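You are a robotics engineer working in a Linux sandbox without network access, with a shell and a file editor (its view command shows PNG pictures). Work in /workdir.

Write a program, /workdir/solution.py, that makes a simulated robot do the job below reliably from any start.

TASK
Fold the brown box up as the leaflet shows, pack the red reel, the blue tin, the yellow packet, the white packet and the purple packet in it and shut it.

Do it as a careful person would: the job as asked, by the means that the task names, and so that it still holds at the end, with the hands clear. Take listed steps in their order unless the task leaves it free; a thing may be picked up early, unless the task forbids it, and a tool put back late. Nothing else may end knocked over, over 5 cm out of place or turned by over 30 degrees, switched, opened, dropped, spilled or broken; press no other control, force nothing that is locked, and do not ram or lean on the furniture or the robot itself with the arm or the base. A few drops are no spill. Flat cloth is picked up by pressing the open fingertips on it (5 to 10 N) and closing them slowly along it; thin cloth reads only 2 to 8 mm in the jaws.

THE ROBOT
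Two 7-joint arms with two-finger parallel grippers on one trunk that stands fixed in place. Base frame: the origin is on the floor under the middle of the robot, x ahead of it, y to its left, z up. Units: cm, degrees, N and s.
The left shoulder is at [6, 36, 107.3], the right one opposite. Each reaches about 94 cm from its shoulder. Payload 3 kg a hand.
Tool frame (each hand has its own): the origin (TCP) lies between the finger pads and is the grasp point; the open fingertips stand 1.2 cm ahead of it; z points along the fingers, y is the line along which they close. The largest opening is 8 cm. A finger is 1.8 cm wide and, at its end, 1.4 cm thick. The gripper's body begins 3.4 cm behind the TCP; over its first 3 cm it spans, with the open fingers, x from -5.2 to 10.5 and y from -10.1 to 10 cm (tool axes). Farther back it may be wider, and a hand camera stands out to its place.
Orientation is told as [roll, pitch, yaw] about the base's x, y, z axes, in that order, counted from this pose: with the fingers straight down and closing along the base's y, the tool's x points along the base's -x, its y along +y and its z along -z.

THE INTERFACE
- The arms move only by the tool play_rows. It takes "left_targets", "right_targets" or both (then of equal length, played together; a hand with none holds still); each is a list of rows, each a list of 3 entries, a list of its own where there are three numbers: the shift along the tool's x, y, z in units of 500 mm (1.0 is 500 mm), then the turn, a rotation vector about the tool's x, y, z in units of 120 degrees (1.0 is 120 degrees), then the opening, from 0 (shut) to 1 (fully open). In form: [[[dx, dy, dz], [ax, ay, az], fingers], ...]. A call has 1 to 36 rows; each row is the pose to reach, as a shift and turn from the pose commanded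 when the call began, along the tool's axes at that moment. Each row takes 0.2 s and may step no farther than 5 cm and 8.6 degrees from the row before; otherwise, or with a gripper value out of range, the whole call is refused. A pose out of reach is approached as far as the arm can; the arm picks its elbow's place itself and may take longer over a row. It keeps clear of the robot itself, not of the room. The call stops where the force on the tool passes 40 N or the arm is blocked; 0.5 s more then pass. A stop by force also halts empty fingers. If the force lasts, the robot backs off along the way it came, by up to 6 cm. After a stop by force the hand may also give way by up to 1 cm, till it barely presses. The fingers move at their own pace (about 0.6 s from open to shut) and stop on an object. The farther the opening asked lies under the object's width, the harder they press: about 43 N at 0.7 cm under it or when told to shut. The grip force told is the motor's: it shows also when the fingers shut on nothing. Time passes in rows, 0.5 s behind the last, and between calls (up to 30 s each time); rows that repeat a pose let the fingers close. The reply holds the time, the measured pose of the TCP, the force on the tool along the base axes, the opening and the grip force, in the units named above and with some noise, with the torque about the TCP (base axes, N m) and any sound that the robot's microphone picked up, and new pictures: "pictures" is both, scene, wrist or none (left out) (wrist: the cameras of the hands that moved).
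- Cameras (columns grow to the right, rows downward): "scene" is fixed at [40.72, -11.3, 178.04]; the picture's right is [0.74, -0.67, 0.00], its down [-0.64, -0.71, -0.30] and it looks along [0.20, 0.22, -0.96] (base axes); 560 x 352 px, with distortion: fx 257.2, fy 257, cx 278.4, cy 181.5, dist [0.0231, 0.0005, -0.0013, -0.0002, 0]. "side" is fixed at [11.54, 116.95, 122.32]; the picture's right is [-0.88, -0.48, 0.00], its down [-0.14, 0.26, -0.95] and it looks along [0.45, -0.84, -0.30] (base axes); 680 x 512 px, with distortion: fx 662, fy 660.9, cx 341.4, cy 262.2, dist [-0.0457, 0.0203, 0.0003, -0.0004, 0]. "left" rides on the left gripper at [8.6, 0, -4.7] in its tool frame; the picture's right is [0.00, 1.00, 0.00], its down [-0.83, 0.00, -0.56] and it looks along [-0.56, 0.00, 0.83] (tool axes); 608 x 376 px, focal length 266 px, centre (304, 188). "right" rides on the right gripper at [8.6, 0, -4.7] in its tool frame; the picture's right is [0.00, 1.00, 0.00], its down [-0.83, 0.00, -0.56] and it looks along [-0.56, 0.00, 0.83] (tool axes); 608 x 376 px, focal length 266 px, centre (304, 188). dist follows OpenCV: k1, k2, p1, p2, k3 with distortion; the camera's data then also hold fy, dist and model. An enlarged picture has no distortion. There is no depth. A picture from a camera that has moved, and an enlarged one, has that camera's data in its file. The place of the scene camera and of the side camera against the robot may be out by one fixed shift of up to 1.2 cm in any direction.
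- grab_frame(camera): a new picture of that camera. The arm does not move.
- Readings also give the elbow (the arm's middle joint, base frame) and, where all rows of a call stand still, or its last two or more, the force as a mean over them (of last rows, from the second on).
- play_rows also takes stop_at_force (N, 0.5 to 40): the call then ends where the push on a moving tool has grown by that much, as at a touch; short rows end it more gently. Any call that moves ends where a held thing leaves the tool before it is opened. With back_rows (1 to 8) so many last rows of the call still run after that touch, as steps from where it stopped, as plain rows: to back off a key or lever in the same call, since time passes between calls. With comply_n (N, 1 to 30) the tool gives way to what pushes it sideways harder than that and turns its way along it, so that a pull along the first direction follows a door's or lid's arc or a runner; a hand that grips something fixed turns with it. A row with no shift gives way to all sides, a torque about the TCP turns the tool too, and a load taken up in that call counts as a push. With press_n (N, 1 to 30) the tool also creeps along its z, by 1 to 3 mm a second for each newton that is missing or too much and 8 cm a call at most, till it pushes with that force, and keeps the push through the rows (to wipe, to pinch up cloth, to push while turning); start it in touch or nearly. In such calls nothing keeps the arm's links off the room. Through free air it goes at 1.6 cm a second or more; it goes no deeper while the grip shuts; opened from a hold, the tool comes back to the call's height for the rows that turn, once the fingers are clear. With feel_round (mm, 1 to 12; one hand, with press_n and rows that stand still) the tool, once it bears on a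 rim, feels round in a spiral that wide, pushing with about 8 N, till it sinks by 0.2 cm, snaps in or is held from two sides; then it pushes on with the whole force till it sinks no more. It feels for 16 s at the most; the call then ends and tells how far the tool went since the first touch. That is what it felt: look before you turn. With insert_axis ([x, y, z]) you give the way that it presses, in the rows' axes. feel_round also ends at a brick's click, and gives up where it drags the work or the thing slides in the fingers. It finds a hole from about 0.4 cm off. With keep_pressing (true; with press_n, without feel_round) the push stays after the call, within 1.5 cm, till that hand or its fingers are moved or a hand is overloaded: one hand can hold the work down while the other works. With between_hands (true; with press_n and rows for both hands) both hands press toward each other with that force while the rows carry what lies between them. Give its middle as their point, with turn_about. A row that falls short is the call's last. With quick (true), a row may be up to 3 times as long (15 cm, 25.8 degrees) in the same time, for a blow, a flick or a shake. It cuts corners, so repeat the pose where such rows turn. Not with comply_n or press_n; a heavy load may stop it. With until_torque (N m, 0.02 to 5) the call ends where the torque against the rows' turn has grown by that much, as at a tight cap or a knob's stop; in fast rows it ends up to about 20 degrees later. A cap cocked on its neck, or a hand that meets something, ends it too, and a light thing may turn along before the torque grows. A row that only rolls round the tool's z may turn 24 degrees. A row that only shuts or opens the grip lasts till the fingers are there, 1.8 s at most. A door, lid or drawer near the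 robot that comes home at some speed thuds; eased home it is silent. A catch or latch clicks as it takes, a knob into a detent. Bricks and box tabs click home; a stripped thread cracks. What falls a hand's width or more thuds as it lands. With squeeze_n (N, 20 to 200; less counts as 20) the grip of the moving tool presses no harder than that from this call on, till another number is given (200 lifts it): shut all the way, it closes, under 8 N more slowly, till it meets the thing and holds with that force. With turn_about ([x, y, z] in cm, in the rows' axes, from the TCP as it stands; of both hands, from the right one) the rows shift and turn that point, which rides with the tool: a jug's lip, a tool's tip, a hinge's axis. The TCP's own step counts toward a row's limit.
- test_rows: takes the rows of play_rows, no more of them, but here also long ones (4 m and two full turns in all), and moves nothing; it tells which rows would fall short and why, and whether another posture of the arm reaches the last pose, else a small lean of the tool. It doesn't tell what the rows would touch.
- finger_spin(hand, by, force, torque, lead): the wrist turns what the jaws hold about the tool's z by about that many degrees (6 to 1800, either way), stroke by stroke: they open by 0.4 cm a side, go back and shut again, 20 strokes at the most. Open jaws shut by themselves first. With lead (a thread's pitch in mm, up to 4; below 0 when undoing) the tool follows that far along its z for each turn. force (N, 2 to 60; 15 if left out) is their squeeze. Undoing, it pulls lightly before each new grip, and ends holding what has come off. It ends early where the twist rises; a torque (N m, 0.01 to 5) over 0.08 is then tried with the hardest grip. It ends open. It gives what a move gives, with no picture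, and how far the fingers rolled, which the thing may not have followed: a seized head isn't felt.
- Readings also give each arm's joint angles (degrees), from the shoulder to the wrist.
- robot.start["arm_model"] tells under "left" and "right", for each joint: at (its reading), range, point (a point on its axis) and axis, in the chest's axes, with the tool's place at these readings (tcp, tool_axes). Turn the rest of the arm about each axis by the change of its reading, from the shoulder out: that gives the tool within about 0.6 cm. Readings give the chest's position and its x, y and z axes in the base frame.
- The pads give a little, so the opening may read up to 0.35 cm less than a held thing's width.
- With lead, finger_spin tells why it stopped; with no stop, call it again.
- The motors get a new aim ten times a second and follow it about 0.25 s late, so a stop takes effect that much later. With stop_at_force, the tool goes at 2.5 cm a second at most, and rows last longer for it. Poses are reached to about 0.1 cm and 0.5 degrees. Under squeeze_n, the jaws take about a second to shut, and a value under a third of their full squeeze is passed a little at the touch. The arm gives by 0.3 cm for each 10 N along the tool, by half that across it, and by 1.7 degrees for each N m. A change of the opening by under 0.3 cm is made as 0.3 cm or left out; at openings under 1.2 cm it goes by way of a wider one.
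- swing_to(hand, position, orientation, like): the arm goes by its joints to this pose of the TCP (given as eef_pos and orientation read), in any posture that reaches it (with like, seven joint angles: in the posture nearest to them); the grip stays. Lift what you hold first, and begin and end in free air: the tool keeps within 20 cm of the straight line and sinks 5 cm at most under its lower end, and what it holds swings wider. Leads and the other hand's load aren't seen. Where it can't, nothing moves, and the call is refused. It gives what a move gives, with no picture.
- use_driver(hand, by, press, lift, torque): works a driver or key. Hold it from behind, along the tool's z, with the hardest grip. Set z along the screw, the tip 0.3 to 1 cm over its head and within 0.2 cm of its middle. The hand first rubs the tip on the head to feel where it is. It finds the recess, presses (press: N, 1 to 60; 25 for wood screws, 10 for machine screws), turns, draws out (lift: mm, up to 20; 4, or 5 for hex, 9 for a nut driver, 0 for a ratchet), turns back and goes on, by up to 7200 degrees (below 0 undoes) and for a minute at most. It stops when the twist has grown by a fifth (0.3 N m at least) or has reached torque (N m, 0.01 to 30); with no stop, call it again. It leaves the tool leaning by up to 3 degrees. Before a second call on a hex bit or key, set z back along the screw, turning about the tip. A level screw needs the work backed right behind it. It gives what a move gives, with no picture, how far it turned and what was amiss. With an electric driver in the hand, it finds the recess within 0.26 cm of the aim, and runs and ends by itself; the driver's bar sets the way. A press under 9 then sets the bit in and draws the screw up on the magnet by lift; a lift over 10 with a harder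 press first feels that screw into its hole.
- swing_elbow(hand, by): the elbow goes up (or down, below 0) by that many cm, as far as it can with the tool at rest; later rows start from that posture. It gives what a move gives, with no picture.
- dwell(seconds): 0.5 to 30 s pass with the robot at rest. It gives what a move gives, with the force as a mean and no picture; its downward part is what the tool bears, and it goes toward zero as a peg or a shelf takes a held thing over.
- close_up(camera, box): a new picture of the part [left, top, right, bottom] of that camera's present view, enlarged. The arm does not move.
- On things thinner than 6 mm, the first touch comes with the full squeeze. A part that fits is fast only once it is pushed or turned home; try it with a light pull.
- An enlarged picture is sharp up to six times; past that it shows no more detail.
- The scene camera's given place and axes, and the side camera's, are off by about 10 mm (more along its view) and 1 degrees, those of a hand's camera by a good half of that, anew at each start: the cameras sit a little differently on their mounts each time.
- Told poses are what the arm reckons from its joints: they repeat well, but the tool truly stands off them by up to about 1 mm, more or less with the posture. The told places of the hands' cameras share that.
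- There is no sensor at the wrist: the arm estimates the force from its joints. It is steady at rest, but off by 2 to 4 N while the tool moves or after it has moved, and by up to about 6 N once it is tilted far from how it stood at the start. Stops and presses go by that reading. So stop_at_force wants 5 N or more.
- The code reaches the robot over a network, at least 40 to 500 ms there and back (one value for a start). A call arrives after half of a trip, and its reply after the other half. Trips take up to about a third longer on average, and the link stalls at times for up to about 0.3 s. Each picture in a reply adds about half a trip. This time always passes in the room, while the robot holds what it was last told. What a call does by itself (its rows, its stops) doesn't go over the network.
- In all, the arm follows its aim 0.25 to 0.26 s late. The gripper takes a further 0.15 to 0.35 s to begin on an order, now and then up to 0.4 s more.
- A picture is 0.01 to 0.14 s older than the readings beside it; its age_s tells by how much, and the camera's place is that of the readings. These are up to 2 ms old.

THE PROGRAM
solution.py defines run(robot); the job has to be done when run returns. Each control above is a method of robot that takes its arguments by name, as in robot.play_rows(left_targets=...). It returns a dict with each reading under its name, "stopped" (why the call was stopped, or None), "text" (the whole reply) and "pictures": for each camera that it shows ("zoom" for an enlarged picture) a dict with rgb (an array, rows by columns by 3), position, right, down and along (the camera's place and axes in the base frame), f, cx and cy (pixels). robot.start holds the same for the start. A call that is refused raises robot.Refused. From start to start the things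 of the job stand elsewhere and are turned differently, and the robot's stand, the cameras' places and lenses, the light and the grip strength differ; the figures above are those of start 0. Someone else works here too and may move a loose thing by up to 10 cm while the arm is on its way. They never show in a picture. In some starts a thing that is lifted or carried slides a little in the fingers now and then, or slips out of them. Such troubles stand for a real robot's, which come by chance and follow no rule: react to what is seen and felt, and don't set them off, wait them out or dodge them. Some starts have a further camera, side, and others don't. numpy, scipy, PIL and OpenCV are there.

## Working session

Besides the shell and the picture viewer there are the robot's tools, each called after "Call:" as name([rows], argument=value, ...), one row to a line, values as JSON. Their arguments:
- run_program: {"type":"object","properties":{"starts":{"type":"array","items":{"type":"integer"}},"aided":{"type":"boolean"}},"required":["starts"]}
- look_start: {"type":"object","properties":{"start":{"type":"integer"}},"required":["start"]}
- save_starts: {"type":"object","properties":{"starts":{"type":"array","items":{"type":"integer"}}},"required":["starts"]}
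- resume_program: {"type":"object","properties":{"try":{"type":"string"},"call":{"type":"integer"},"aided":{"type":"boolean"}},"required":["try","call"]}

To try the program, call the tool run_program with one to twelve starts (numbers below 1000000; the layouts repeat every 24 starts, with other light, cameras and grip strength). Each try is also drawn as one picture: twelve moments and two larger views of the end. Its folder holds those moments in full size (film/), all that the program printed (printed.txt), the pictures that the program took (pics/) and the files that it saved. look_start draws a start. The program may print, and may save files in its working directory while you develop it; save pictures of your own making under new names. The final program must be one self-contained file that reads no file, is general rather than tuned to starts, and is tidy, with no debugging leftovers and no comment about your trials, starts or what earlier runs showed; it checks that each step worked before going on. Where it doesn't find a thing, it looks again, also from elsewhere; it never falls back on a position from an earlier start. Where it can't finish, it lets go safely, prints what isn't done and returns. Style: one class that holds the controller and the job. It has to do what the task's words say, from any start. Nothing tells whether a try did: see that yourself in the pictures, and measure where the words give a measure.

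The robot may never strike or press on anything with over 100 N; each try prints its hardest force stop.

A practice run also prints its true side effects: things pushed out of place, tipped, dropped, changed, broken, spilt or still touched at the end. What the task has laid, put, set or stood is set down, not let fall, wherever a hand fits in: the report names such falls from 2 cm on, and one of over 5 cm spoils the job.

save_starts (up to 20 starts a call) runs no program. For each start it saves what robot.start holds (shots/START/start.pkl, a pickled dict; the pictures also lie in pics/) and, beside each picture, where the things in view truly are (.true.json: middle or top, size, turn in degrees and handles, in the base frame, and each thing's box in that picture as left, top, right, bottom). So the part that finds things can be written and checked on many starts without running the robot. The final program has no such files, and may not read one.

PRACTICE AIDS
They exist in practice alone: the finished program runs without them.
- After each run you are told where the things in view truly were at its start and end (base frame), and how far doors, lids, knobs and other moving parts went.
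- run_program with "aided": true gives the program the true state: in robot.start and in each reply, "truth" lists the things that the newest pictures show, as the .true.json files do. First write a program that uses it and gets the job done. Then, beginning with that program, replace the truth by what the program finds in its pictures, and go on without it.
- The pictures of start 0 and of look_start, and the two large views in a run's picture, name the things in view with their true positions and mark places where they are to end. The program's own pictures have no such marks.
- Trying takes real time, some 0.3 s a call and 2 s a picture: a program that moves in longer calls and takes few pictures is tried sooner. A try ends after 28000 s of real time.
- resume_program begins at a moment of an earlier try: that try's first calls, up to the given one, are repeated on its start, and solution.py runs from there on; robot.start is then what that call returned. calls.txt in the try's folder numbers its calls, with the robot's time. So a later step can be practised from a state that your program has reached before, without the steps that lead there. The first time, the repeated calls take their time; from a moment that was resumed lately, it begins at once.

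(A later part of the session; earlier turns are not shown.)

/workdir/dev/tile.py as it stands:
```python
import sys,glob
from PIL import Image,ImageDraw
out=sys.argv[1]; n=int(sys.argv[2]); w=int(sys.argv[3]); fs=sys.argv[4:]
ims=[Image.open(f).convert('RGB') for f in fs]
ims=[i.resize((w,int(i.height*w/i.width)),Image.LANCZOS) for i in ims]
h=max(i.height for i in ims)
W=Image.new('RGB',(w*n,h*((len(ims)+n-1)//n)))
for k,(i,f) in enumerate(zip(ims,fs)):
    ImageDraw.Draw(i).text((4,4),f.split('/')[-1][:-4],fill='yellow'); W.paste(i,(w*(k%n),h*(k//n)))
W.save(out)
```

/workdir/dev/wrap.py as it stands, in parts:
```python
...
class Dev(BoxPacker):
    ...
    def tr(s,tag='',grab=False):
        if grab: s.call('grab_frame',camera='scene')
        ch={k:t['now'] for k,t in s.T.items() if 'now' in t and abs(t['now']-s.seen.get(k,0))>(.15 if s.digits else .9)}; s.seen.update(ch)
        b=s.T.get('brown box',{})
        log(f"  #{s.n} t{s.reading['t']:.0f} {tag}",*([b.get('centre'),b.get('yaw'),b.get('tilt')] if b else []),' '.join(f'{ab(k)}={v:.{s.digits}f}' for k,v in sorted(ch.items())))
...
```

```bash
cd /workdir && cat > dev/tr.sh <<'E'
#!/bin/bash
# tr.sh run_start step [nth try] [max lines] [grep -v pattern]
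awk -v s="$2" -v k="${3:-1}" '/^==/{on=($2==s && ++n==k)} on' /workdir/runs/$1/trace.txt | grep -v "${5:-look}" | sed -E 's/^(#[0-9]+) t[0-9]+ [a-z_\/]*\/([a-z_]+:)/\1 \2/; s/stopped in row/stop/; s/changed by as much as was asked/touch/; s/-0([, ])/0\1/g' | cut -c1-${W:-190} | head -${4:-30}
E
chmod +x dev/tr.sh; dev/tr.sh 067_start35 6 1 14; dev/tr.sh 067_start35 6 2 8;  dev/tr.sh 067_start35 3 1 14; dev/tr.sh 067_start35 2 1 14; grep -h "q\[" runs/067*/trace.txt | cut -c1-250 | head -5
```

```text
== 6 fold the near front ear
#126 t312 travel:316 L(13.1,-12.9,12.2) F0,-1,-1 w5.0 e19 R(-0.2,10.0,12.1) F1,0,1 w7.8 e39  ! stop 14 (left hand): the arm was blocked (arm near the robot
#130 grip:1265 L(13.1,-12.9,12.2) F0,-1,-1 w8.0 e19 
#131 lift:1266 L(13.1,-12.9,12.2) F0,-1,-1 w8.0 e19 
#132 grip:1265 R(-0.3,10.0,12.1) F1,0,1 w7.8 e39 
#133 lift:1266 R(-0.3,10.0,12.1) F1,0,1 w7.8 e39 
== 6 fold the near front ear
#138 t328 travel:316 L(12.9,-13.0,12.4) F1,-1,-2 w5.0 e20 R(-0.4,10.3,12.2) F0,-1,1 w7.8 e38  ! stop 14 (left hand): the arm was blocked (arm near the robot
#142 grip:1265 L(12.9,-13.0,12.4) F1,-1,-2 w8.0 e20 
#143 lift:1266 L(12.9,-13.0,12.4) F1,-1,-2 w8.0 e20 
#144 grip:1265 R(-0.4,10.4,12.2) F0,-1,2 w7.8 e38 
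#145 lift:1266 R(-0.4,10.4,12.2) F0,-1,2 w7.8 e38 
== 3 fold the far side
#76 travel:316 L(2.5,1.0,10.8) F0,-2,0 w7.8 e27 R(-17.0,5.0,10.8) F2,1,0 w3.1 e55 
#77 swing:362 R(-17.1,5.0,10.8) F2,-1,0 w3.1 e30 
#78 travel:323 L(2.5,1.0,1.0) F1,-1,1 w7.8 e29 R(-17.0,5.0,2.8) F1,0,2 w3.1 e30 
#79 t196 crease:987 L(2.5,1.1,0.3) F6,-4,24 w7.8 e28 
#80 t202 crease:988 R(-7.6,4.9,2.9) F-4,1,6 w3.1 e35 B51.1,2.2,74.1,179,0 BaWa=4 lBaEa=-5 lFrEa=-5 lSi=137
#81 wait:991 L(2.5,1.1,0.3) F5,-3,24 w7.8 e28 R(-7.6,4.9,2.9) F-4,1,5 w3.1 e35 lFrEa=-6
#82 t211 crease:993 R(-13.0,5.0,3.9) F1,-1,1 w3.1 e31 lBaEa=-2 lFrEa=-1 lSi=80
#83 t213 crease:995 L(2.5,1.0,10.8) F0,0,1 w7.8 e26 R(-14.1,5.0,10.8) F1,0,-1 w3.1 e30 
== 2 fold the far side
#59 t147 travel:316 L(17.9,-0.0,11.1) F2,0,1 w0.0 e-8 R(-11.8,5.0,10.7) F1,1,1 w3.1 e60 
#60 swing:362 L(17.9,0.0,11.0) F2,1,1 w0.0 e28 
#61 swing:362 R(-11.9,5.0,10.8) F1,0,0 w3.1 e30 
#62 t152 travel:323 L(17.9,-0.0,3.0) F1,-1,1 w0.0 e36 R(-11.9,5.0,1.2) F1,1,2 w3.1 e31 
#63 t154 bend_far:962 R(-12.0,4.9,0.3) F8,5,27 w3.1 e31 B51.0,2.2,74.2,179,0 
#64 t160 bend_far:963 L(9.9,0.0,15.4) F3,1,1 w0.0 e22 B53.3,2.3,80.5,179,38 BaWa=12 lLiWi=5 lSi=38 rSi=5
#65 t162 bend_far:966 L(3.3,0.0,21.1) F6,-1,1 w0.0 e24 B55.8,2.3,83.0,179,57 BaWa=24 lLiWi=8 lSi=54 Li=7 rSi=9
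#66 t167 wait:967 L(3.3,0.0,21.1) F6,-1,1 w0.0 e24 R(-12.1,4.9,0.5) F6,3,27 w3.1 e30 
#67 t170 bend_far:968 L(13.4,0.0,9.5) F1,-1,0 w0.0 e27 B52.0,2.3,78.3,179,24 BaWa=9 lLiWi=2 lSi=24 rSi=2
#68 t173 bend_far:969 L(15.4,-0.1,-2.2) F1,1,2 w0.0 e38 R(-12.1,4.9,0.4) F-1,0,6 w3.1 e31 B51.4,2.3,76.9,179,16 lSi=16
#69 t175 bend_far:971 R(-11.9,5.0,2.5) F1,-1,-1 w3.1 e30 B51.1,2.3,74.1,179,0 BaWa=6 lSi=22
#70 t178 bend_far:972 L(17.9,-0.1,11.1) F1,-1,2 w0.0 e24 R(-11.8,5.0,10.8) F1,0,0 w3.1 e29 Li=-1
#122 t279 travel:316 L(13.3,-12.8,12.0) F-0,0,1 w4.8 e43 q[-77, 43, 81, 161, -84, 20, -12] R(-0.1,8.6,11.4) F1,2,-1 w8.0 e41 q[-34, 44, 68, 125, -56, 52, -103]  ! left hand out of reach: row 13 (row 13: the arm would meet the robot's
#134 t295 look/travel:316 L(6.9,-14.1,15.7) F-0,1,-0 w7.8 e2 q[12, 15, 7, 124, -164, -33, 94] R(-1.4,20.4,16.4) F2,-1,1 w8.0 e12 q[-47, 13, 67, 138, -19, 39, -93]  ! left hand out of reach: row 8 (row 8: joint 5, 6 at its end (1 is at t
#122 t313 travel:316 L(13.2,-12.9,12.1) F-1,-1,0 w4.7 e45 q[-78, 45, 81, 161, -84, 22, -15] R(-0.3,8.6,11.5) F-1,0,1 w8.0 e41 q[-34, 44, 68, 126, -57, 51, -102]  ! left hand out of reach: row 13 (row 13: the arm would meet the robot's
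#123 t286 travel:316 L(11.9,-13.2,12.9) F1,0,1 w4.9 e41 q[-78, 41, 85, 161, -78, 22, -15] R(-0.3,10.1,12.1) F-2,2,-0 w7.8 e37 q[-37, 40, 69, 129, -53, 49, -100]  ! left hand out of reach: row 12 (row 12: the arm would meet the robot's
#122 t337 travel:316 L(13.4,-12.9,12.0) F-2,1,-1 w4.8 e43 q[-77, 43, 81, 161, -85, 20, -12] R(-0.1,8.6,11.4) F0,1,0 w7.9 e32 q[-29, 36, 62, 127, -48, 45, -107]  ! left hand out of reach: row 13 (row 13: the arm would meet the robot's
```

```bash
cd /workdir && sed -n '1,/== 2 /p' runs/067_start32/log.txt | cut -c1-150; dev/tr.sh 067_start29 14 1 20; python3 dev/tile.py /tmp/a.png 3 500 runs/067_start32/film/{00,03,11}*.png
```

```text
== 0 find the blank and the things (call 0, t 0)
   #10 ! survey/survey/feel_table: stopped in row 14 (left hand): changed by as much as was asked
  #23 t43 survey [ 61.92   3.57 206.8 ] table 74.03 edge 46.10 n[1727] [62.0, 3.7, 74.2] -153.0 0 
   w[ 54. -22.  30.] y[ 80.  28. 120.] b[72. 31.  0.] p[ 60. -38. 135.] r[60. 33.  0.]
== 1 lay the blank out (call 23, t 43)
   #29 home_in purple packet True [ 59.3  -37.55 130.  ] [59.4, -37.6, 74.9] -49.0 0
   #34 slide purple packet True [ 65.87 -40.98 130.  ] [66.1, -41.0, 74.9] -48.0 0
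   #38 home_in white packet True [ 53.5  -22.05  24.  ] [53.6, -22.0, 74.8] -155.0 0
   #45 slide white packet True [ 53.93 -47.28  24.  ] [54.0, -47.3, 74.8] -155.0 0
  #55 t142 look [ 50.89   1.67 181.89] n[459, 454] [50.9, 1.7, 74.2] -178.0 0 
  #64 t160 look [ 50.22   1.95 180.3 ] n[466, 466] [50.2, 2.0, 74.2] -180.0 0 
  #68 t163 look [ 50.2    1.97 180.36] n[482, 482] [50.2, 2.0, 74.2] -180.0 0 
== 2 fold the far side (call 68, t 163)
== 14 fold the back
#421 t938 travel:316 L(0.1,-8.3,10.9) F1,-1,-1 w3.0 e15 R(8.1,32.6,11.5) F-1,0,-1 w0.0 e49 
#422 t940 travel:323 L(0.1,-8.2,7.0) F-1,-1,-1 w3.0 e17 R(8.0,32.6,3.5) F1,0,-2 w0.0 e46 
#423 t942 raise_back:1126 L(0.1,-8.2,1.6) F-1,-1,0 w3.0 e18 
#424 t944 raise_back:1127 L(-0.0,-8.1,1.0) F0,-1,14 w3.0 e18 
#425 t947 grip:1128 L(-0.0,-8.1,1.0) F2,-1,13 w0.9 e18 B50.6,1.7,74.2,-178,0 
#426 t951 raise_back:1129 R(8.0,29.1,4.1) F1,4,-1 w0.0 e45 B50.5,1.8,74.2,-179,0 Li=5 LiFl=61
#427 t956 raise_back:1131 R(8.2,17.9,18.0) F3,0,-2 w0.0 e72 B50.5,1.7,74.4,-179,1 Li=11 LiFl=22
#428 t959 raise_back:1132 R(8.0,13.1,4.9) F1,1,-2 w0.0 e73 B50.5,1.7,74.2,-179,0 BaWa=56 Li=7
#429 t961 raise_back:1133 R(8.0,12.2,2.7) F2,1,-2 w0.0 e74 
#430 t964 raise_back:1134 R(7.9,9.1,4.3) F3,7,-2 w0.0 e72 B50.4,1.9,74.4,-180,2 BaWa=91 rBaEa=93 rSi=89
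#431 t969 wait:1135 L(-0.1,-8.3,1.0) F1,-6,12 w0.9 e18 R(7.9,9.0,4.3) F2,6,-2 w0.0 e72 B50.4,1.9,74.4,-180,1 
#432 t976 raise_back:1136 R(8.1,35.6,9.6) F1,-1,-2 w0.0 e49 B50.5,1.8,74.1,-179,0 
#433 t978 grip:1137 L(-0.1,-8.2,1.0) F0,0,-1 w4.1 e18 B50.5,1.7,74.1,-179,0 
#434 t980 lift:1138 L(0.1,-8.3,10.8) F-1,-1,-2 w4.1 e15 
#440 grip:1265 L(-2.2,-15.7,20.8) F0,1,-1 w8.0 e12 
#441 lift:1266 L(-2.2,-15.7,20.8) F0,1,-1 w8.0 e12 
#442 grip:1265 R(-1.5,30.1,21.4) F-2,0,-1 w8.0 e18 
#443 lift:1266 R(-1.5,30.1,21.4) F-2,1,-1 w8.0 e18 
```

View /tmp/a.png

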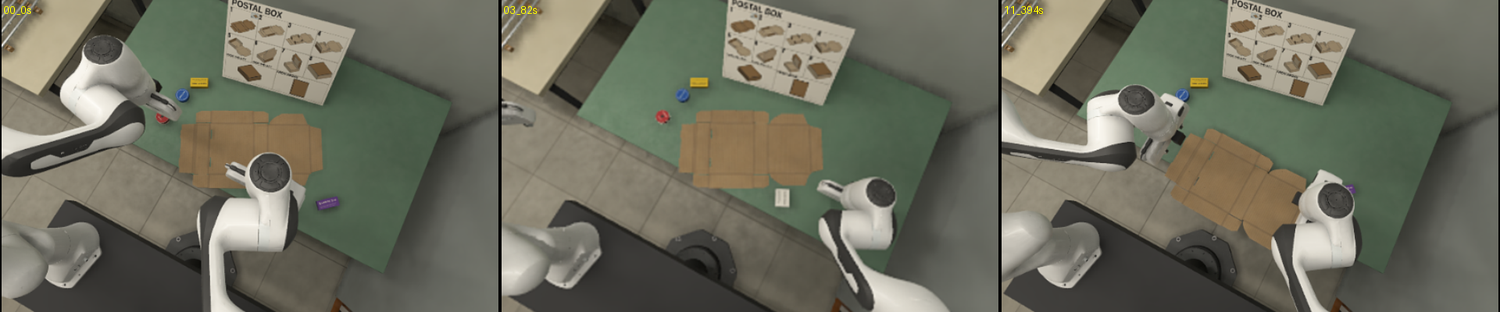

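```bash
cd /workdir && dev/tr.sh 067_start32 2 1 12 "look\|travel\|swing";  dev/tr.sh 067_start32 2 4 12 "look\|travel\|swing\|grip\|lift"; grep measure runs/067_start32/log.txt | tr '\n' ' '; for s in 25 26 27 29 30 34 35; do dev/tr.sh 067_start$s 2 1 22 "look\|travel\|swing" | grep ":96[36]\|:971" | sed -E 's/.*(F[^ ]*) .* B/\1 B/; s/BaWa=[0-9]* //; s/lLiWi=[0-9]* //' | tr '\n' '|' | cut -c1-220; echo; done
```

```text
== 2 fold the far side
#73 t180 bend_far:962 R(-12.0,5.0,0.3) F8,6,24 w3.0 e30 B50.3,2.0,74.2,-180,0 
#74 t185 bend_far:963 L(9.9,-0.0,15.4) F2,1,0 w0.0 e21 B52.7,2.2,80.5,180,38 BaWa=12 lLiWi=5 lSi=38 rSi=5
#75 t188 bend_far:966 L(3.2,-0.1,21.1) F3,0,0 w0.0 e23 B55.2,2.2,83.2,180,57 BaWa=22 lLiWi=7 lSi=52 Li=7 rSi=8
#76 t193 wait:967 L(3.2,-0.1,21.1) F3,0,0 w0.0 e23 R(-12.2,4.9,0.5) F5,5,27 w3.0 e30 
#77 t196 bend_far:968 L(13.4,-0.0,9.6) F0,-1,1 w0.0 e26 B51.3,2.2,78.3,180,24 BaWa=8 lLiWi=2 lSi=24 rSi=2
#78 t199 bend_far:969 L(15.4,0.0,-2.1) F0,1,1 w0.0 e38 R(-12.0,4.9,0.3) F-1,0,7 w3.0 e30 B50.7,2.1,76.8,180,15 BaWa=6 lSi=15
#79 t201 bend_far:971 R(-11.9,5.1,2.4) F-1,1,0 w3.0 e30 B50.4,2.0,74.1,180,0 lSi=21
#80 t204 bend_far:972 L(17.9,-0.0,11.0) F0,0,2 w0.0 e24 R(-11.8,5.0,10.8) F1,-1,-1 w3.0 e29 
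#86 grip:1265 L(-1.9,-15.0,20.8) F-1,-1,2 w7.8 e40 
#87 lift:1266 L(-1.9,-15.0,20.8) F-1,-1,2 w7.8 e40 
#88 grip:1265 R(-1.2,31.0,20.8) F0,-1,1 w8.0 e31 
== 2 fold the far side
#150 t357 bend_far:962 R(-12.0,5.1,0.3) F10,8,28 w3.1 e52 B50.3,1.2,76.9,179,16 
#151 t362 bend_far:963 L(9.8,0.0,15.2) F-1,-1,1 w0.0 e22 B52.3,1.3,80.7,178,40 BaWa=16 lSi=39
#152 t365 bend_far:966 L(3.2,-0.0,21.0) F2,0,-1 w0.0 e23 B54.8,1.3,83.1,178,59 BaWa=27 lLiWi=6 lSi=55 rSi=7
#153 t370 wait:967 L(3.2,-0.0,21.0) F2,0,-1 w0.0 e23 R(-12.1,5.1,0.4) F7,7,29 w3.1 e52 B54.9,1.3,83.1,178,59 
#154 t373 bend_far:968 L(13.3,0.0,9.5) F0,1,2 w0.0 e26 B50.9,1.4,78.5,178,25 BaWa=10 lLiWi=2 lSi=25 rSi=2
#155 t376 bend_far:969 L(15.4,-0.0,-2.2) F0,-1,2 w0.0 e38 R(-12.1,5.1,0.3) F-1,1,8 w3.1 e52 B50.4,1.4,77.2,178,17 lSi=17
#156 t378 bend_far:971 R(-12.0,5.1,2.4) F0,1,-1 w3.1 e51 B50.0,1.3,74.1,179,0 lSi=23
#157 t382 bend_far:972 L(17.8,-0.0,11.0) F-1,0,0 w0.0 e25 R(-11.9,5.1,10.7) F2,-2,-1 w3.1 e51 
   measure far side 12    measure far side 12    measure far side 8    measure far side 8    measure far side 8    measure far side 8    measure far side 8 F3,0,-1 lSi=38 rSi=5|F3,1,-2 lSi=52 Li=7 rSi=8|F1,1,1 B55.8,1.6,74.1,-180,0 lSi=21|

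F2,2,-2 lSi=38 rSi=5|F3,1,-2 lSi=54 Li=7 rSi=10|F2,0,-3 B50.7,2.1,74.1,179,0 lSi=22|

F3,3,-1 lSi=38 rSi=5|F4,1,-2 lSi=54 Li=7 rSi=9|F-2,1,0 B50.8,2.2,74.1,178,0 lSi=22|

F0,1,-2 lSi=38 rSi=5|F4,-1,-2 lSi=54 Li=7 rSi=10|F0,1,-2 lSi=22|

F2,-1,1 lSi=38 rSi=5|F4,0,-2 lSi=55 Li=7 rSi=10|F0,0,0 lSi=23|

F0,-1,0 lSi=38 rSi=5|F1,-1,-3 lSi=55 Li=7 rSi=10|F0,2,-1 lSi=23|

F3,1,1 lSi=38 rSi=5|F6,-1,1 lSi=54 Li=7 rSi=9|F1,-1,-1 lSi=22|
```

```bash
cd /workdir && ls && wc -l dev/src/*.py
```

```text
dev
pics
runs
shots
solution.py
start0
  217 dev/src/10_head.py
  154 dev/src/20_motion.py
  222 dev/src/30_vision.py
   92 dev/src/35_items.py
  246 dev/src/40_layout.py
  232 dev/src/50_fold.py
   89 dev/src/60_pack.py
   92 dev/src/90_job.py
 1344 total
```

```bash
cd /workdir && cat dev/src/10_head.py dev/src/20_motion.py
```

```text
"""Folds the mailer box, packs five small things into it and shuts it.

Lengths are in cm and angles in degrees. The box frame has its origin on the table under the
middle of the box's floor, +y toward the lid and +x toward the robot once the blank is laid out.
A pose is a tuple (TCP position, tool axes, opening) in the base frame; None in a waypoint keeps
that entry as it is.
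"""
from contextlib import suppress
from functools import partial

import cv2
import numpy as np
from scipy import ndimage
from scipy.optimize import least_squares
from scipy.spatial.transform import Rotation

X, Y, Z = np.eye(3)
DOWN = np.diag([-1.0, 1.0, -1.0])
HANDS = {"left": 1, "right": -1}

# Points of the tool: between the fingertips, their edge away from the camera, and toward it.
TIP, TOE, HEEL = (0, 0, 1.2), (-0.9, 0, 1.2), (0.9, 0, 1.2)
FINGER = 1.18

# Colours as (log red/green, log blue/green): the table's own, the others relative to it.
TABLE = (-0.18, -0.2)
CARD = (0.38, -0.12)

# Things to pack: colour, length, width, height, round.
ITEMS = {
    "yellow packet": ((0.37, -1.0), 7.0, 3.8, 1.8, False),
    "purple packet": ((0.48, 0.65), 7.8, 3.4, 1.8, False),
    "white packet": ((0.21, 0.13), 6.4, 5.0, 1.7, False),
    "red reel": ((1.0, 0.15), 5.2, 5.2, 1.9, True),
    "blue tin": ((-0.1, 0.55), 5.3, 5.3, 1.9, True),
}

# Where each thing goes in the box, and along which axis the fingers close on it there.
SLOTS = {
    "yellow packet": ((5.1, -2.8), X),
    "purple packet": ((-5.3, -2.8), X),
    "white packet": ((0, -1.7), Y),
    "red reel": ((-4.2, 4.2), X),
    "blue tin": ((4.2, 4.2), X),
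}

THICK = 0.3
MIDDLE = (0, 7.4, 0)
# The working place of the box: its floor's middle lies this far in from the edge, at this y.
INSET, LATERAL = 4.0, 2.0
CELL = 0.25


def vec(*values):
    return np.array(values, float)


def unit(v):
    return np.asarray(v, float) / np.linalg.norm(v)


def sin(angle):
    return np.sin(np.radians(angle))


def cos(angle):
    return np.cos(np.radians(angle))


def wrap(angle, period=360):
    return (angle + period / 2) % period - period / 2


def heading(v):
    return np.degrees(np.arctan2(v[1], v[0]))


def level(angle):
    return vec(cos(angle), sin(angle), 0)


def raised(out, angle):
    """The level direction `out`, swung up by an angle."""
    return cos(angle) * out + sin(angle) * Z


def sweep(start, end, step=8):
    return np.linspace(start, end, int(abs(end - start) / step) + 2)[1:]


def turn(axis, angle):
    return Rotation.from_rotvec(unit(axis) * angle, degrees=True).as_matrix()


def aim(camera, lean=0, toward=None):
    """Tool axes with the fingers down, the camera on the given side and the wrist leaning."""
    x = unit(camera)
    upright = np.column_stack([x, np.cross(x, Z), -Z])
    return turn(np.cross(Z, x if toward is None else toward), lean) @ upright


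def attitude(hand, axes):
    """Tool axes as (lean about x, lean about y, yaw), the yaw within that hand's range."""
    axis = np.cross(Z, -axes[:, 2])
    size = max(np.linalg.norm(axis), 1e-9)
    lean = axis / size * np.degrees(np.arctan2(size, -axes[2, 2]))
    upright = Rotation.from_rotvec(-lean, degrees=True).as_matrix() @ axes @ DOWN
    middle = -75 * HANDS[hand]
    return vec(*lean[:2], middle + wrap(heading(upright[:, 0]) - middle))


def blend(hand, start, end, share):
    """The pose part of the way between two poses."""
    first, last = attitude(hand, start[1]), attitude(hand, end[1])
    *lean, yaw = first + share * (last - first)
    axes = Rotation.from_rotvec([*lean, 0], degrees=True).as_matrix() @ turn(Z, yaw) @ DOWN
    return start[0] + share * (end[0] - start[0]), axes, start[2] + share * (end[2] - start[2])


def largest(mask):
    """The largest connected part of a mask."""
    labels, _ = ndimage.label(mask)
    return mask & (labels == np.bincount(labels[mask], minlength=1).argmax())


def blank_panels():
    """The blank's panels as name: (parent, hinge point, direction from the hinge, outline)."""
    def across(*rows):
        return [(x, y) for x, y in rows] + [(-x, y) for x, y in rows[::-1]]

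    panels = {
        "floor": (None, None, None, across((10.15, -8.65), (10.15, 8.65))),
        "front": ("floor", (0, -8.65), -Y, across((10.3, -8.65), (10.3, -13.96))),
        "rim": ("front", (0, -13.96), -Y, across((9.9, -13.96), (9.9, -14.63))),
        "inner": ("rim", (0, -14.63), -Y, across((9.9, -14.63), (9.55, -19.7))),
        "back": ("floor", (0, 8.65), Y, across((10.15, 8.65), (10.15, 13.95))),
        "lid": ("back", (0, 13.95), Y, across((9.75, 13.95), (9.75, 30.25))),
        "flap": ("lid", (0, 30.25), Y, across((9.25, 30.25), (8.05, 34.8))),
    }
    side = [(10.15, -8.35), (15.45, -8.35), (15.45, 8.35), (10.15, 8.35)]
    ear = [(10.45, 8.31), (15.25, 8.31), (15.25, 12.4), (14.25, 14.25), (10.45, 14.25)]
    tab = [(4.0, -19.7), (7.2, -19.7), (7.2, -20.0), (4.0, -20.0)]
    wing = [(9.75, 14.7), (10.5, 14.85), (11.5, 15.45), (12.4, 16.4), (13.4, 18.0),
            (14.2, 19.6), (14.2, 27.95), (9.75, 29.65)]
    for end, sx in (("near", 1), ("far", -1)):
        panels[f"{end} side"] = ("floor", (10.15 * sx, 0), sx * X, np.array(side) * (sx, 1))
        panels[f"{end} tab"] = ("inner", (0, -19.7), -Y, np.array(tab) * (sx, 1))
        panels[f"{end} wing"] = ("lid", (9.7 * sx, 0), sx * X, np.array(wing) * (sx, 1))
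        for wall, sy in (("front", -1), ("back", 1)):
            panels[f"{end} {wall} ear"] = (f"{end} side", (0, 8.31 * sy), sy * Y,
                                           np.array(ear) * (sx, sy))
    return panels


PANELS = blank_panels()


def solids(angles):
    """The corners of each panel in the box frame, with its hinges at the given angles."""
    frames, corners = {}, {}
    for name, (parent, hinge, out, outline) in PANELS.items():
        axes, origin = frames.get(parent, (np.eye(3), np.zeros(3)))
        if angles.get(name):
            pivot = vec(*hinge, THICK / 2)
            fold = turn(np.cross(out, Z), angles[name])
            axes, origin = axes @ fold, origin + axes @ (pivot - fold @ pivot)
        frames[name] = axes, origin
        flat = np.array([(x, y, z) for z in (0, THICK) for x, y in outline])
        corners[name] = flat @ axes.T + origin
    return corners


class BoxPacker:
    """The controller and the job."""

    def __init__(self, robot):
        self.robot = robot
        self.reading = robot.start
        self.arms = robot.start["arm_model"]
        self.heard = ""
        self.carrying = None
        self.goal = {hand: (*self.measured(hand), robot.start[f"{hand}_width"]) for hand in HANDS}
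        self.mounts = {camera: np.zeros(6) for camera in ("scene", *HANDS)}
        self.tints = {camera: vec(*TABLE) for camera in self.mounts}
        self.table = None
        self.edge = None
        self.ground = None
        self.leaflet = None
        self.box = None
        self.angles = {}
        self.unfinished = None
        self.items = {}

    # ---------------------------------------------------------------- frames

    def box_axes(self):
        return turn(Z, self.box[2])

    def to_base(self, points, box=None):
        x, y, yaw = self.box if box is None else box
        return np.asarray(points) @ turn(Z, yaw).T + (x, y, self.table)

    def to_box(self, points):
        return (np.asarray(points) - (*self.box[:2], self.table)) @ self.box_axes()

    def overhang(self, y):
        """The x of the table's edge in the box frame, at that y."""
        return (self.edge - self.box[0] + y * sin(self.box[2])) / cos(self.box[2])

    def pose(self, point, axes, opening=None, at=TIP):
        """The pose that puts the tool's point `at` on a point of the box frame."""
        return self.to_base(np.asarray(point) - axes @ at), self.box_axes() @ axes, opening

    def measured(self, hand):
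        angles = Rotation.from_euler("xyz", self.reading[f"{hand}_orientation"], degrees=True)
        return vec(*self.reading[f"{hand}_eef_pos"]), angles.as_matrix() @ DOWN


    # ---------------------------------------------------------------- moving

    def call(self, control, **arguments):
        reply = getattr(self.robot, control)(**arguments)
        self.reading = {**self.reading, **reply}
        self.heard += reply["text"]
        return reply

    def wait(self, seconds):
        self.call("dwell", seconds=seconds)

    def plan_rows(self, paths, step):
        """Splits the hands' waypoints into rows, which slow down toward the last waypoint."""
        now, rows = {hand: self.goal[hand] for hand in paths}, []
        count = max(map(len, paths.values()))
        for index in range(count):
            aims = {hand: tuple(old if new is None else new
                                for new, old in zip(path[min(index, len(path) - 1)], now[hand]))
                    for hand, path in paths.items()}
            way = max(np.linalg.norm(aims[h][0] - now[h][0]) for h in paths)
            twist = max(np.linalg.norm(attitude(h, aims[h][1]) - attitude(h, now[h][1]))
                        for h in paths)
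            parts = max(1, int(np.ceil(max(way / step, twist / 7.5) - 1e-6)))
            tail = [0.0]
            if index == count - 1 and way / parts > 1:
                for stride in (0.25, 0.55, 1.0, 1.6, 2.4):
                    if stride < way / parts and tail[-1] * way + stride < way - 0.3:
                        tail.append(tail[-1] + stride / way)
            steady = np.linspace(0, 1 - tail[-1], int(np.ceil(parts * (1 - tail[-1]))) + 1)
            for share in (*steady[1:-1], *(1 - np.array(tail[::-1]))):
                rows.append({hand: blend(hand, now[hand], aims[hand], share) for hand in paths})
            now = aims
        return rows

    def relative(self, hand, pose):
        """A pose as a row of play_rows."""
        position, axes, _ = self.goal[hand]
        twist = Rotation.from_matrix(axes.T @ pose[1]).as_rotvec(degrees=True)
        return [((pose[0] - position) @ axes / 50).tolist(), (twist / 120).tolist(),
                float(np.clip(pose[2] / 8, 0, 1))]

    def move(self, paths, step=3.0, hold=0, partly=False, **options):
        """Takes the hands through their waypoints together, and tells if it ended early.

        It may do so at a touch that was asked for, or with `partly` at the end of the arm's reach.
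        """
        rows = self.plan_rows(paths, step)
        rows += rows[-1:] * hold
        for first in range(0, len(rows), 36):
            batch = rows[first:first + 36]
            targets = {f"{hand}_targets": [self.relative(hand, row[hand]) for row in batch]
                       for hand in paths}
            reply = self.call("play_rows", **targets, **options)
            self.goal.update(batch[-1])
            short = "out of reach" in reply["text"]
            if not (short or reply["stopped"]):
                continue
            for hand in paths:
                self.goal[hand] = (*self.measured(hand), self.goal[hand][2])
            if "held thing" in reply["text"] and not short:
                if self.carrying:
                    raise RuntimeError("the thing slipped out of the fingers")
                for hand in paths:
                    self.goal[hand] = (*self.measured(hand), reply[f"{hand}_width"])
                return self.move({hand: [rows[-1][hand]] for hand in paths}, step, hold, **options)
            if not (partly if short else "stop_at_force" in options):
                raise RuntimeError("a pose is out of reach" if short else "a hand was stopped")
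            return True
        return False

    def go(self, hand, *poses, **options):
        return self.move({hand: poses}, **options)

    def grip(self, hand, opening, **options):
        self.go(hand, (None, None, opening), hold=4, **options)

    def above(self, pose, height=12):
        """The pose, lifted so that its TCP is at least that high over the table."""
        return vec(*pose[0][:2], max(pose[0][2], self.table + height)), pose[1], pose[2]

    def lift(self, *hands, height=12, step=3.0):
        self.move({hand: [self.above(self.goal[hand], height)] for hand in hands}, step)

    def travel(self, height=12, **poses):
        """Takes the hands up, round by their own sides, and down to the poses."""
        paths = {}
        for hand, pose in poses.items():
            far = np.linalg.norm((pose[0] - self.goal[hand][0])[:2]) > 8
            clear = max(height, 26 * (far and self.angles.get("back", 0) % 90 > 0))
            start, end = self.above(self.goal[hand], clear), self.above(pose, clear)
            middle, side = blend(hand, start, end, 0.5), HANDS[hand]
            if np.linalg.norm(attitude(hand, start[1]) - attitude(hand, end[1])) > 40:
                middle[0][1] += side * np.clip(17 - side * (middle[0][1] - self.box[1]), 0, 13)
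            paths[hand] = [start, middle, end]
            if self.elbow_angle(hand, self.reading[f"{hand}_joint angles"]) < -10:
                self.go(hand, start)
                self.spread_elbow(hand)
        short = self.move(paths, step=4, partly=True)
        for hand in poses:
            if short:
                self.swing(hand, paths[hand][-1])
            else:
                self.spread_elbow(hand)
        if short or any(pose[0][2] < self.goal[hand][0][2] - 0.1 for hand, pose in poses.items()):
            self.move({hand: [pose] for hand, pose in poses.items()})

    # ---------------------------------------------------------------- the arms' posture

    def shoulder(self, hand):
        return np.add(self.reading["chest position"], self.arms[hand]["point"][0])

    def linkage(self, hand, joints):
        """The TCP, the tool's axes and the joints' places at the given joint angles."""
        arm = self.arms[hand]
        axes, origin, points = np.eye(3), vec(*self.reading["chest position"]), []
        for axis, point, change in zip(arm["axis"], np.array(arm["point"]),
                                       np.subtract(joints, arm["at"])):
            points.append(axes @ point + origin)
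            bend = turn(axis, change)
            axes, origin = axes @ bend, origin + axes @ (point - bend @ point)
        return axes @ arm["tcp"] + origin, axes @ np.transpose(arm["tool_axes"]), points

    def elbow_angle(self, hand, joints):
        """How far the elbow is swung outward from straight up."""
        _, shoulder, _, elbow, wrist, *_ = self.linkage(hand, joints)[2]
        along, upper = unit(wrist - shoulder), elbow - shoulder
        left = unit(np.cross(Z, along))
        return HANDS[hand] * heading((upper @ np.cross(along, left), upper @ left))

    def swing(self, hand, pose):
        """Goes to a pose by the joints, with the elbow outward and so clear of the other arm."""
        position, axes, _ = pose

        def misses(trial):
            tcp, tool, _ = self.linkage(hand, trial)
            twist = Rotation.from_matrix(tool @ axes.T).as_rotvec(degrees=True)
            return [*(tcp - position), *(twist / 2), (self.elbow_angle(hand, trial) - 30) / 10]

        joints = self.reading[f"{hand}_joint angles"]
        low, high = np.transpose(self.arms[hand]["range"])
        seed = np.clip([-40, 40, 70, joints[3], -45, *joints[5:]], low + 6, high - 6)
        like = least_squares(misses, seed, bounds=(low + 5, high - 5), max_nfev=40).x
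        orientation = Rotation.from_matrix(axes @ DOWN).as_euler("xyz", degrees=True)
        self.call("swing_to", hand=hand, position=position.tolist(), like=like.tolist(),
                  orientation=orientation.tolist())
        self.goal[hand] = (*self.measured(hand), self.goal[hand][2])

    def spread_elbow(self, hand):
        joints = self.reading[f"{hand}_joint angles"]
        if not (12 < self.elbow_angle(hand, joints) < 55 and joints[1] > 0):
            with suppress(self.robot.Refused):
                self.swing(hand, self.goal[hand])
```

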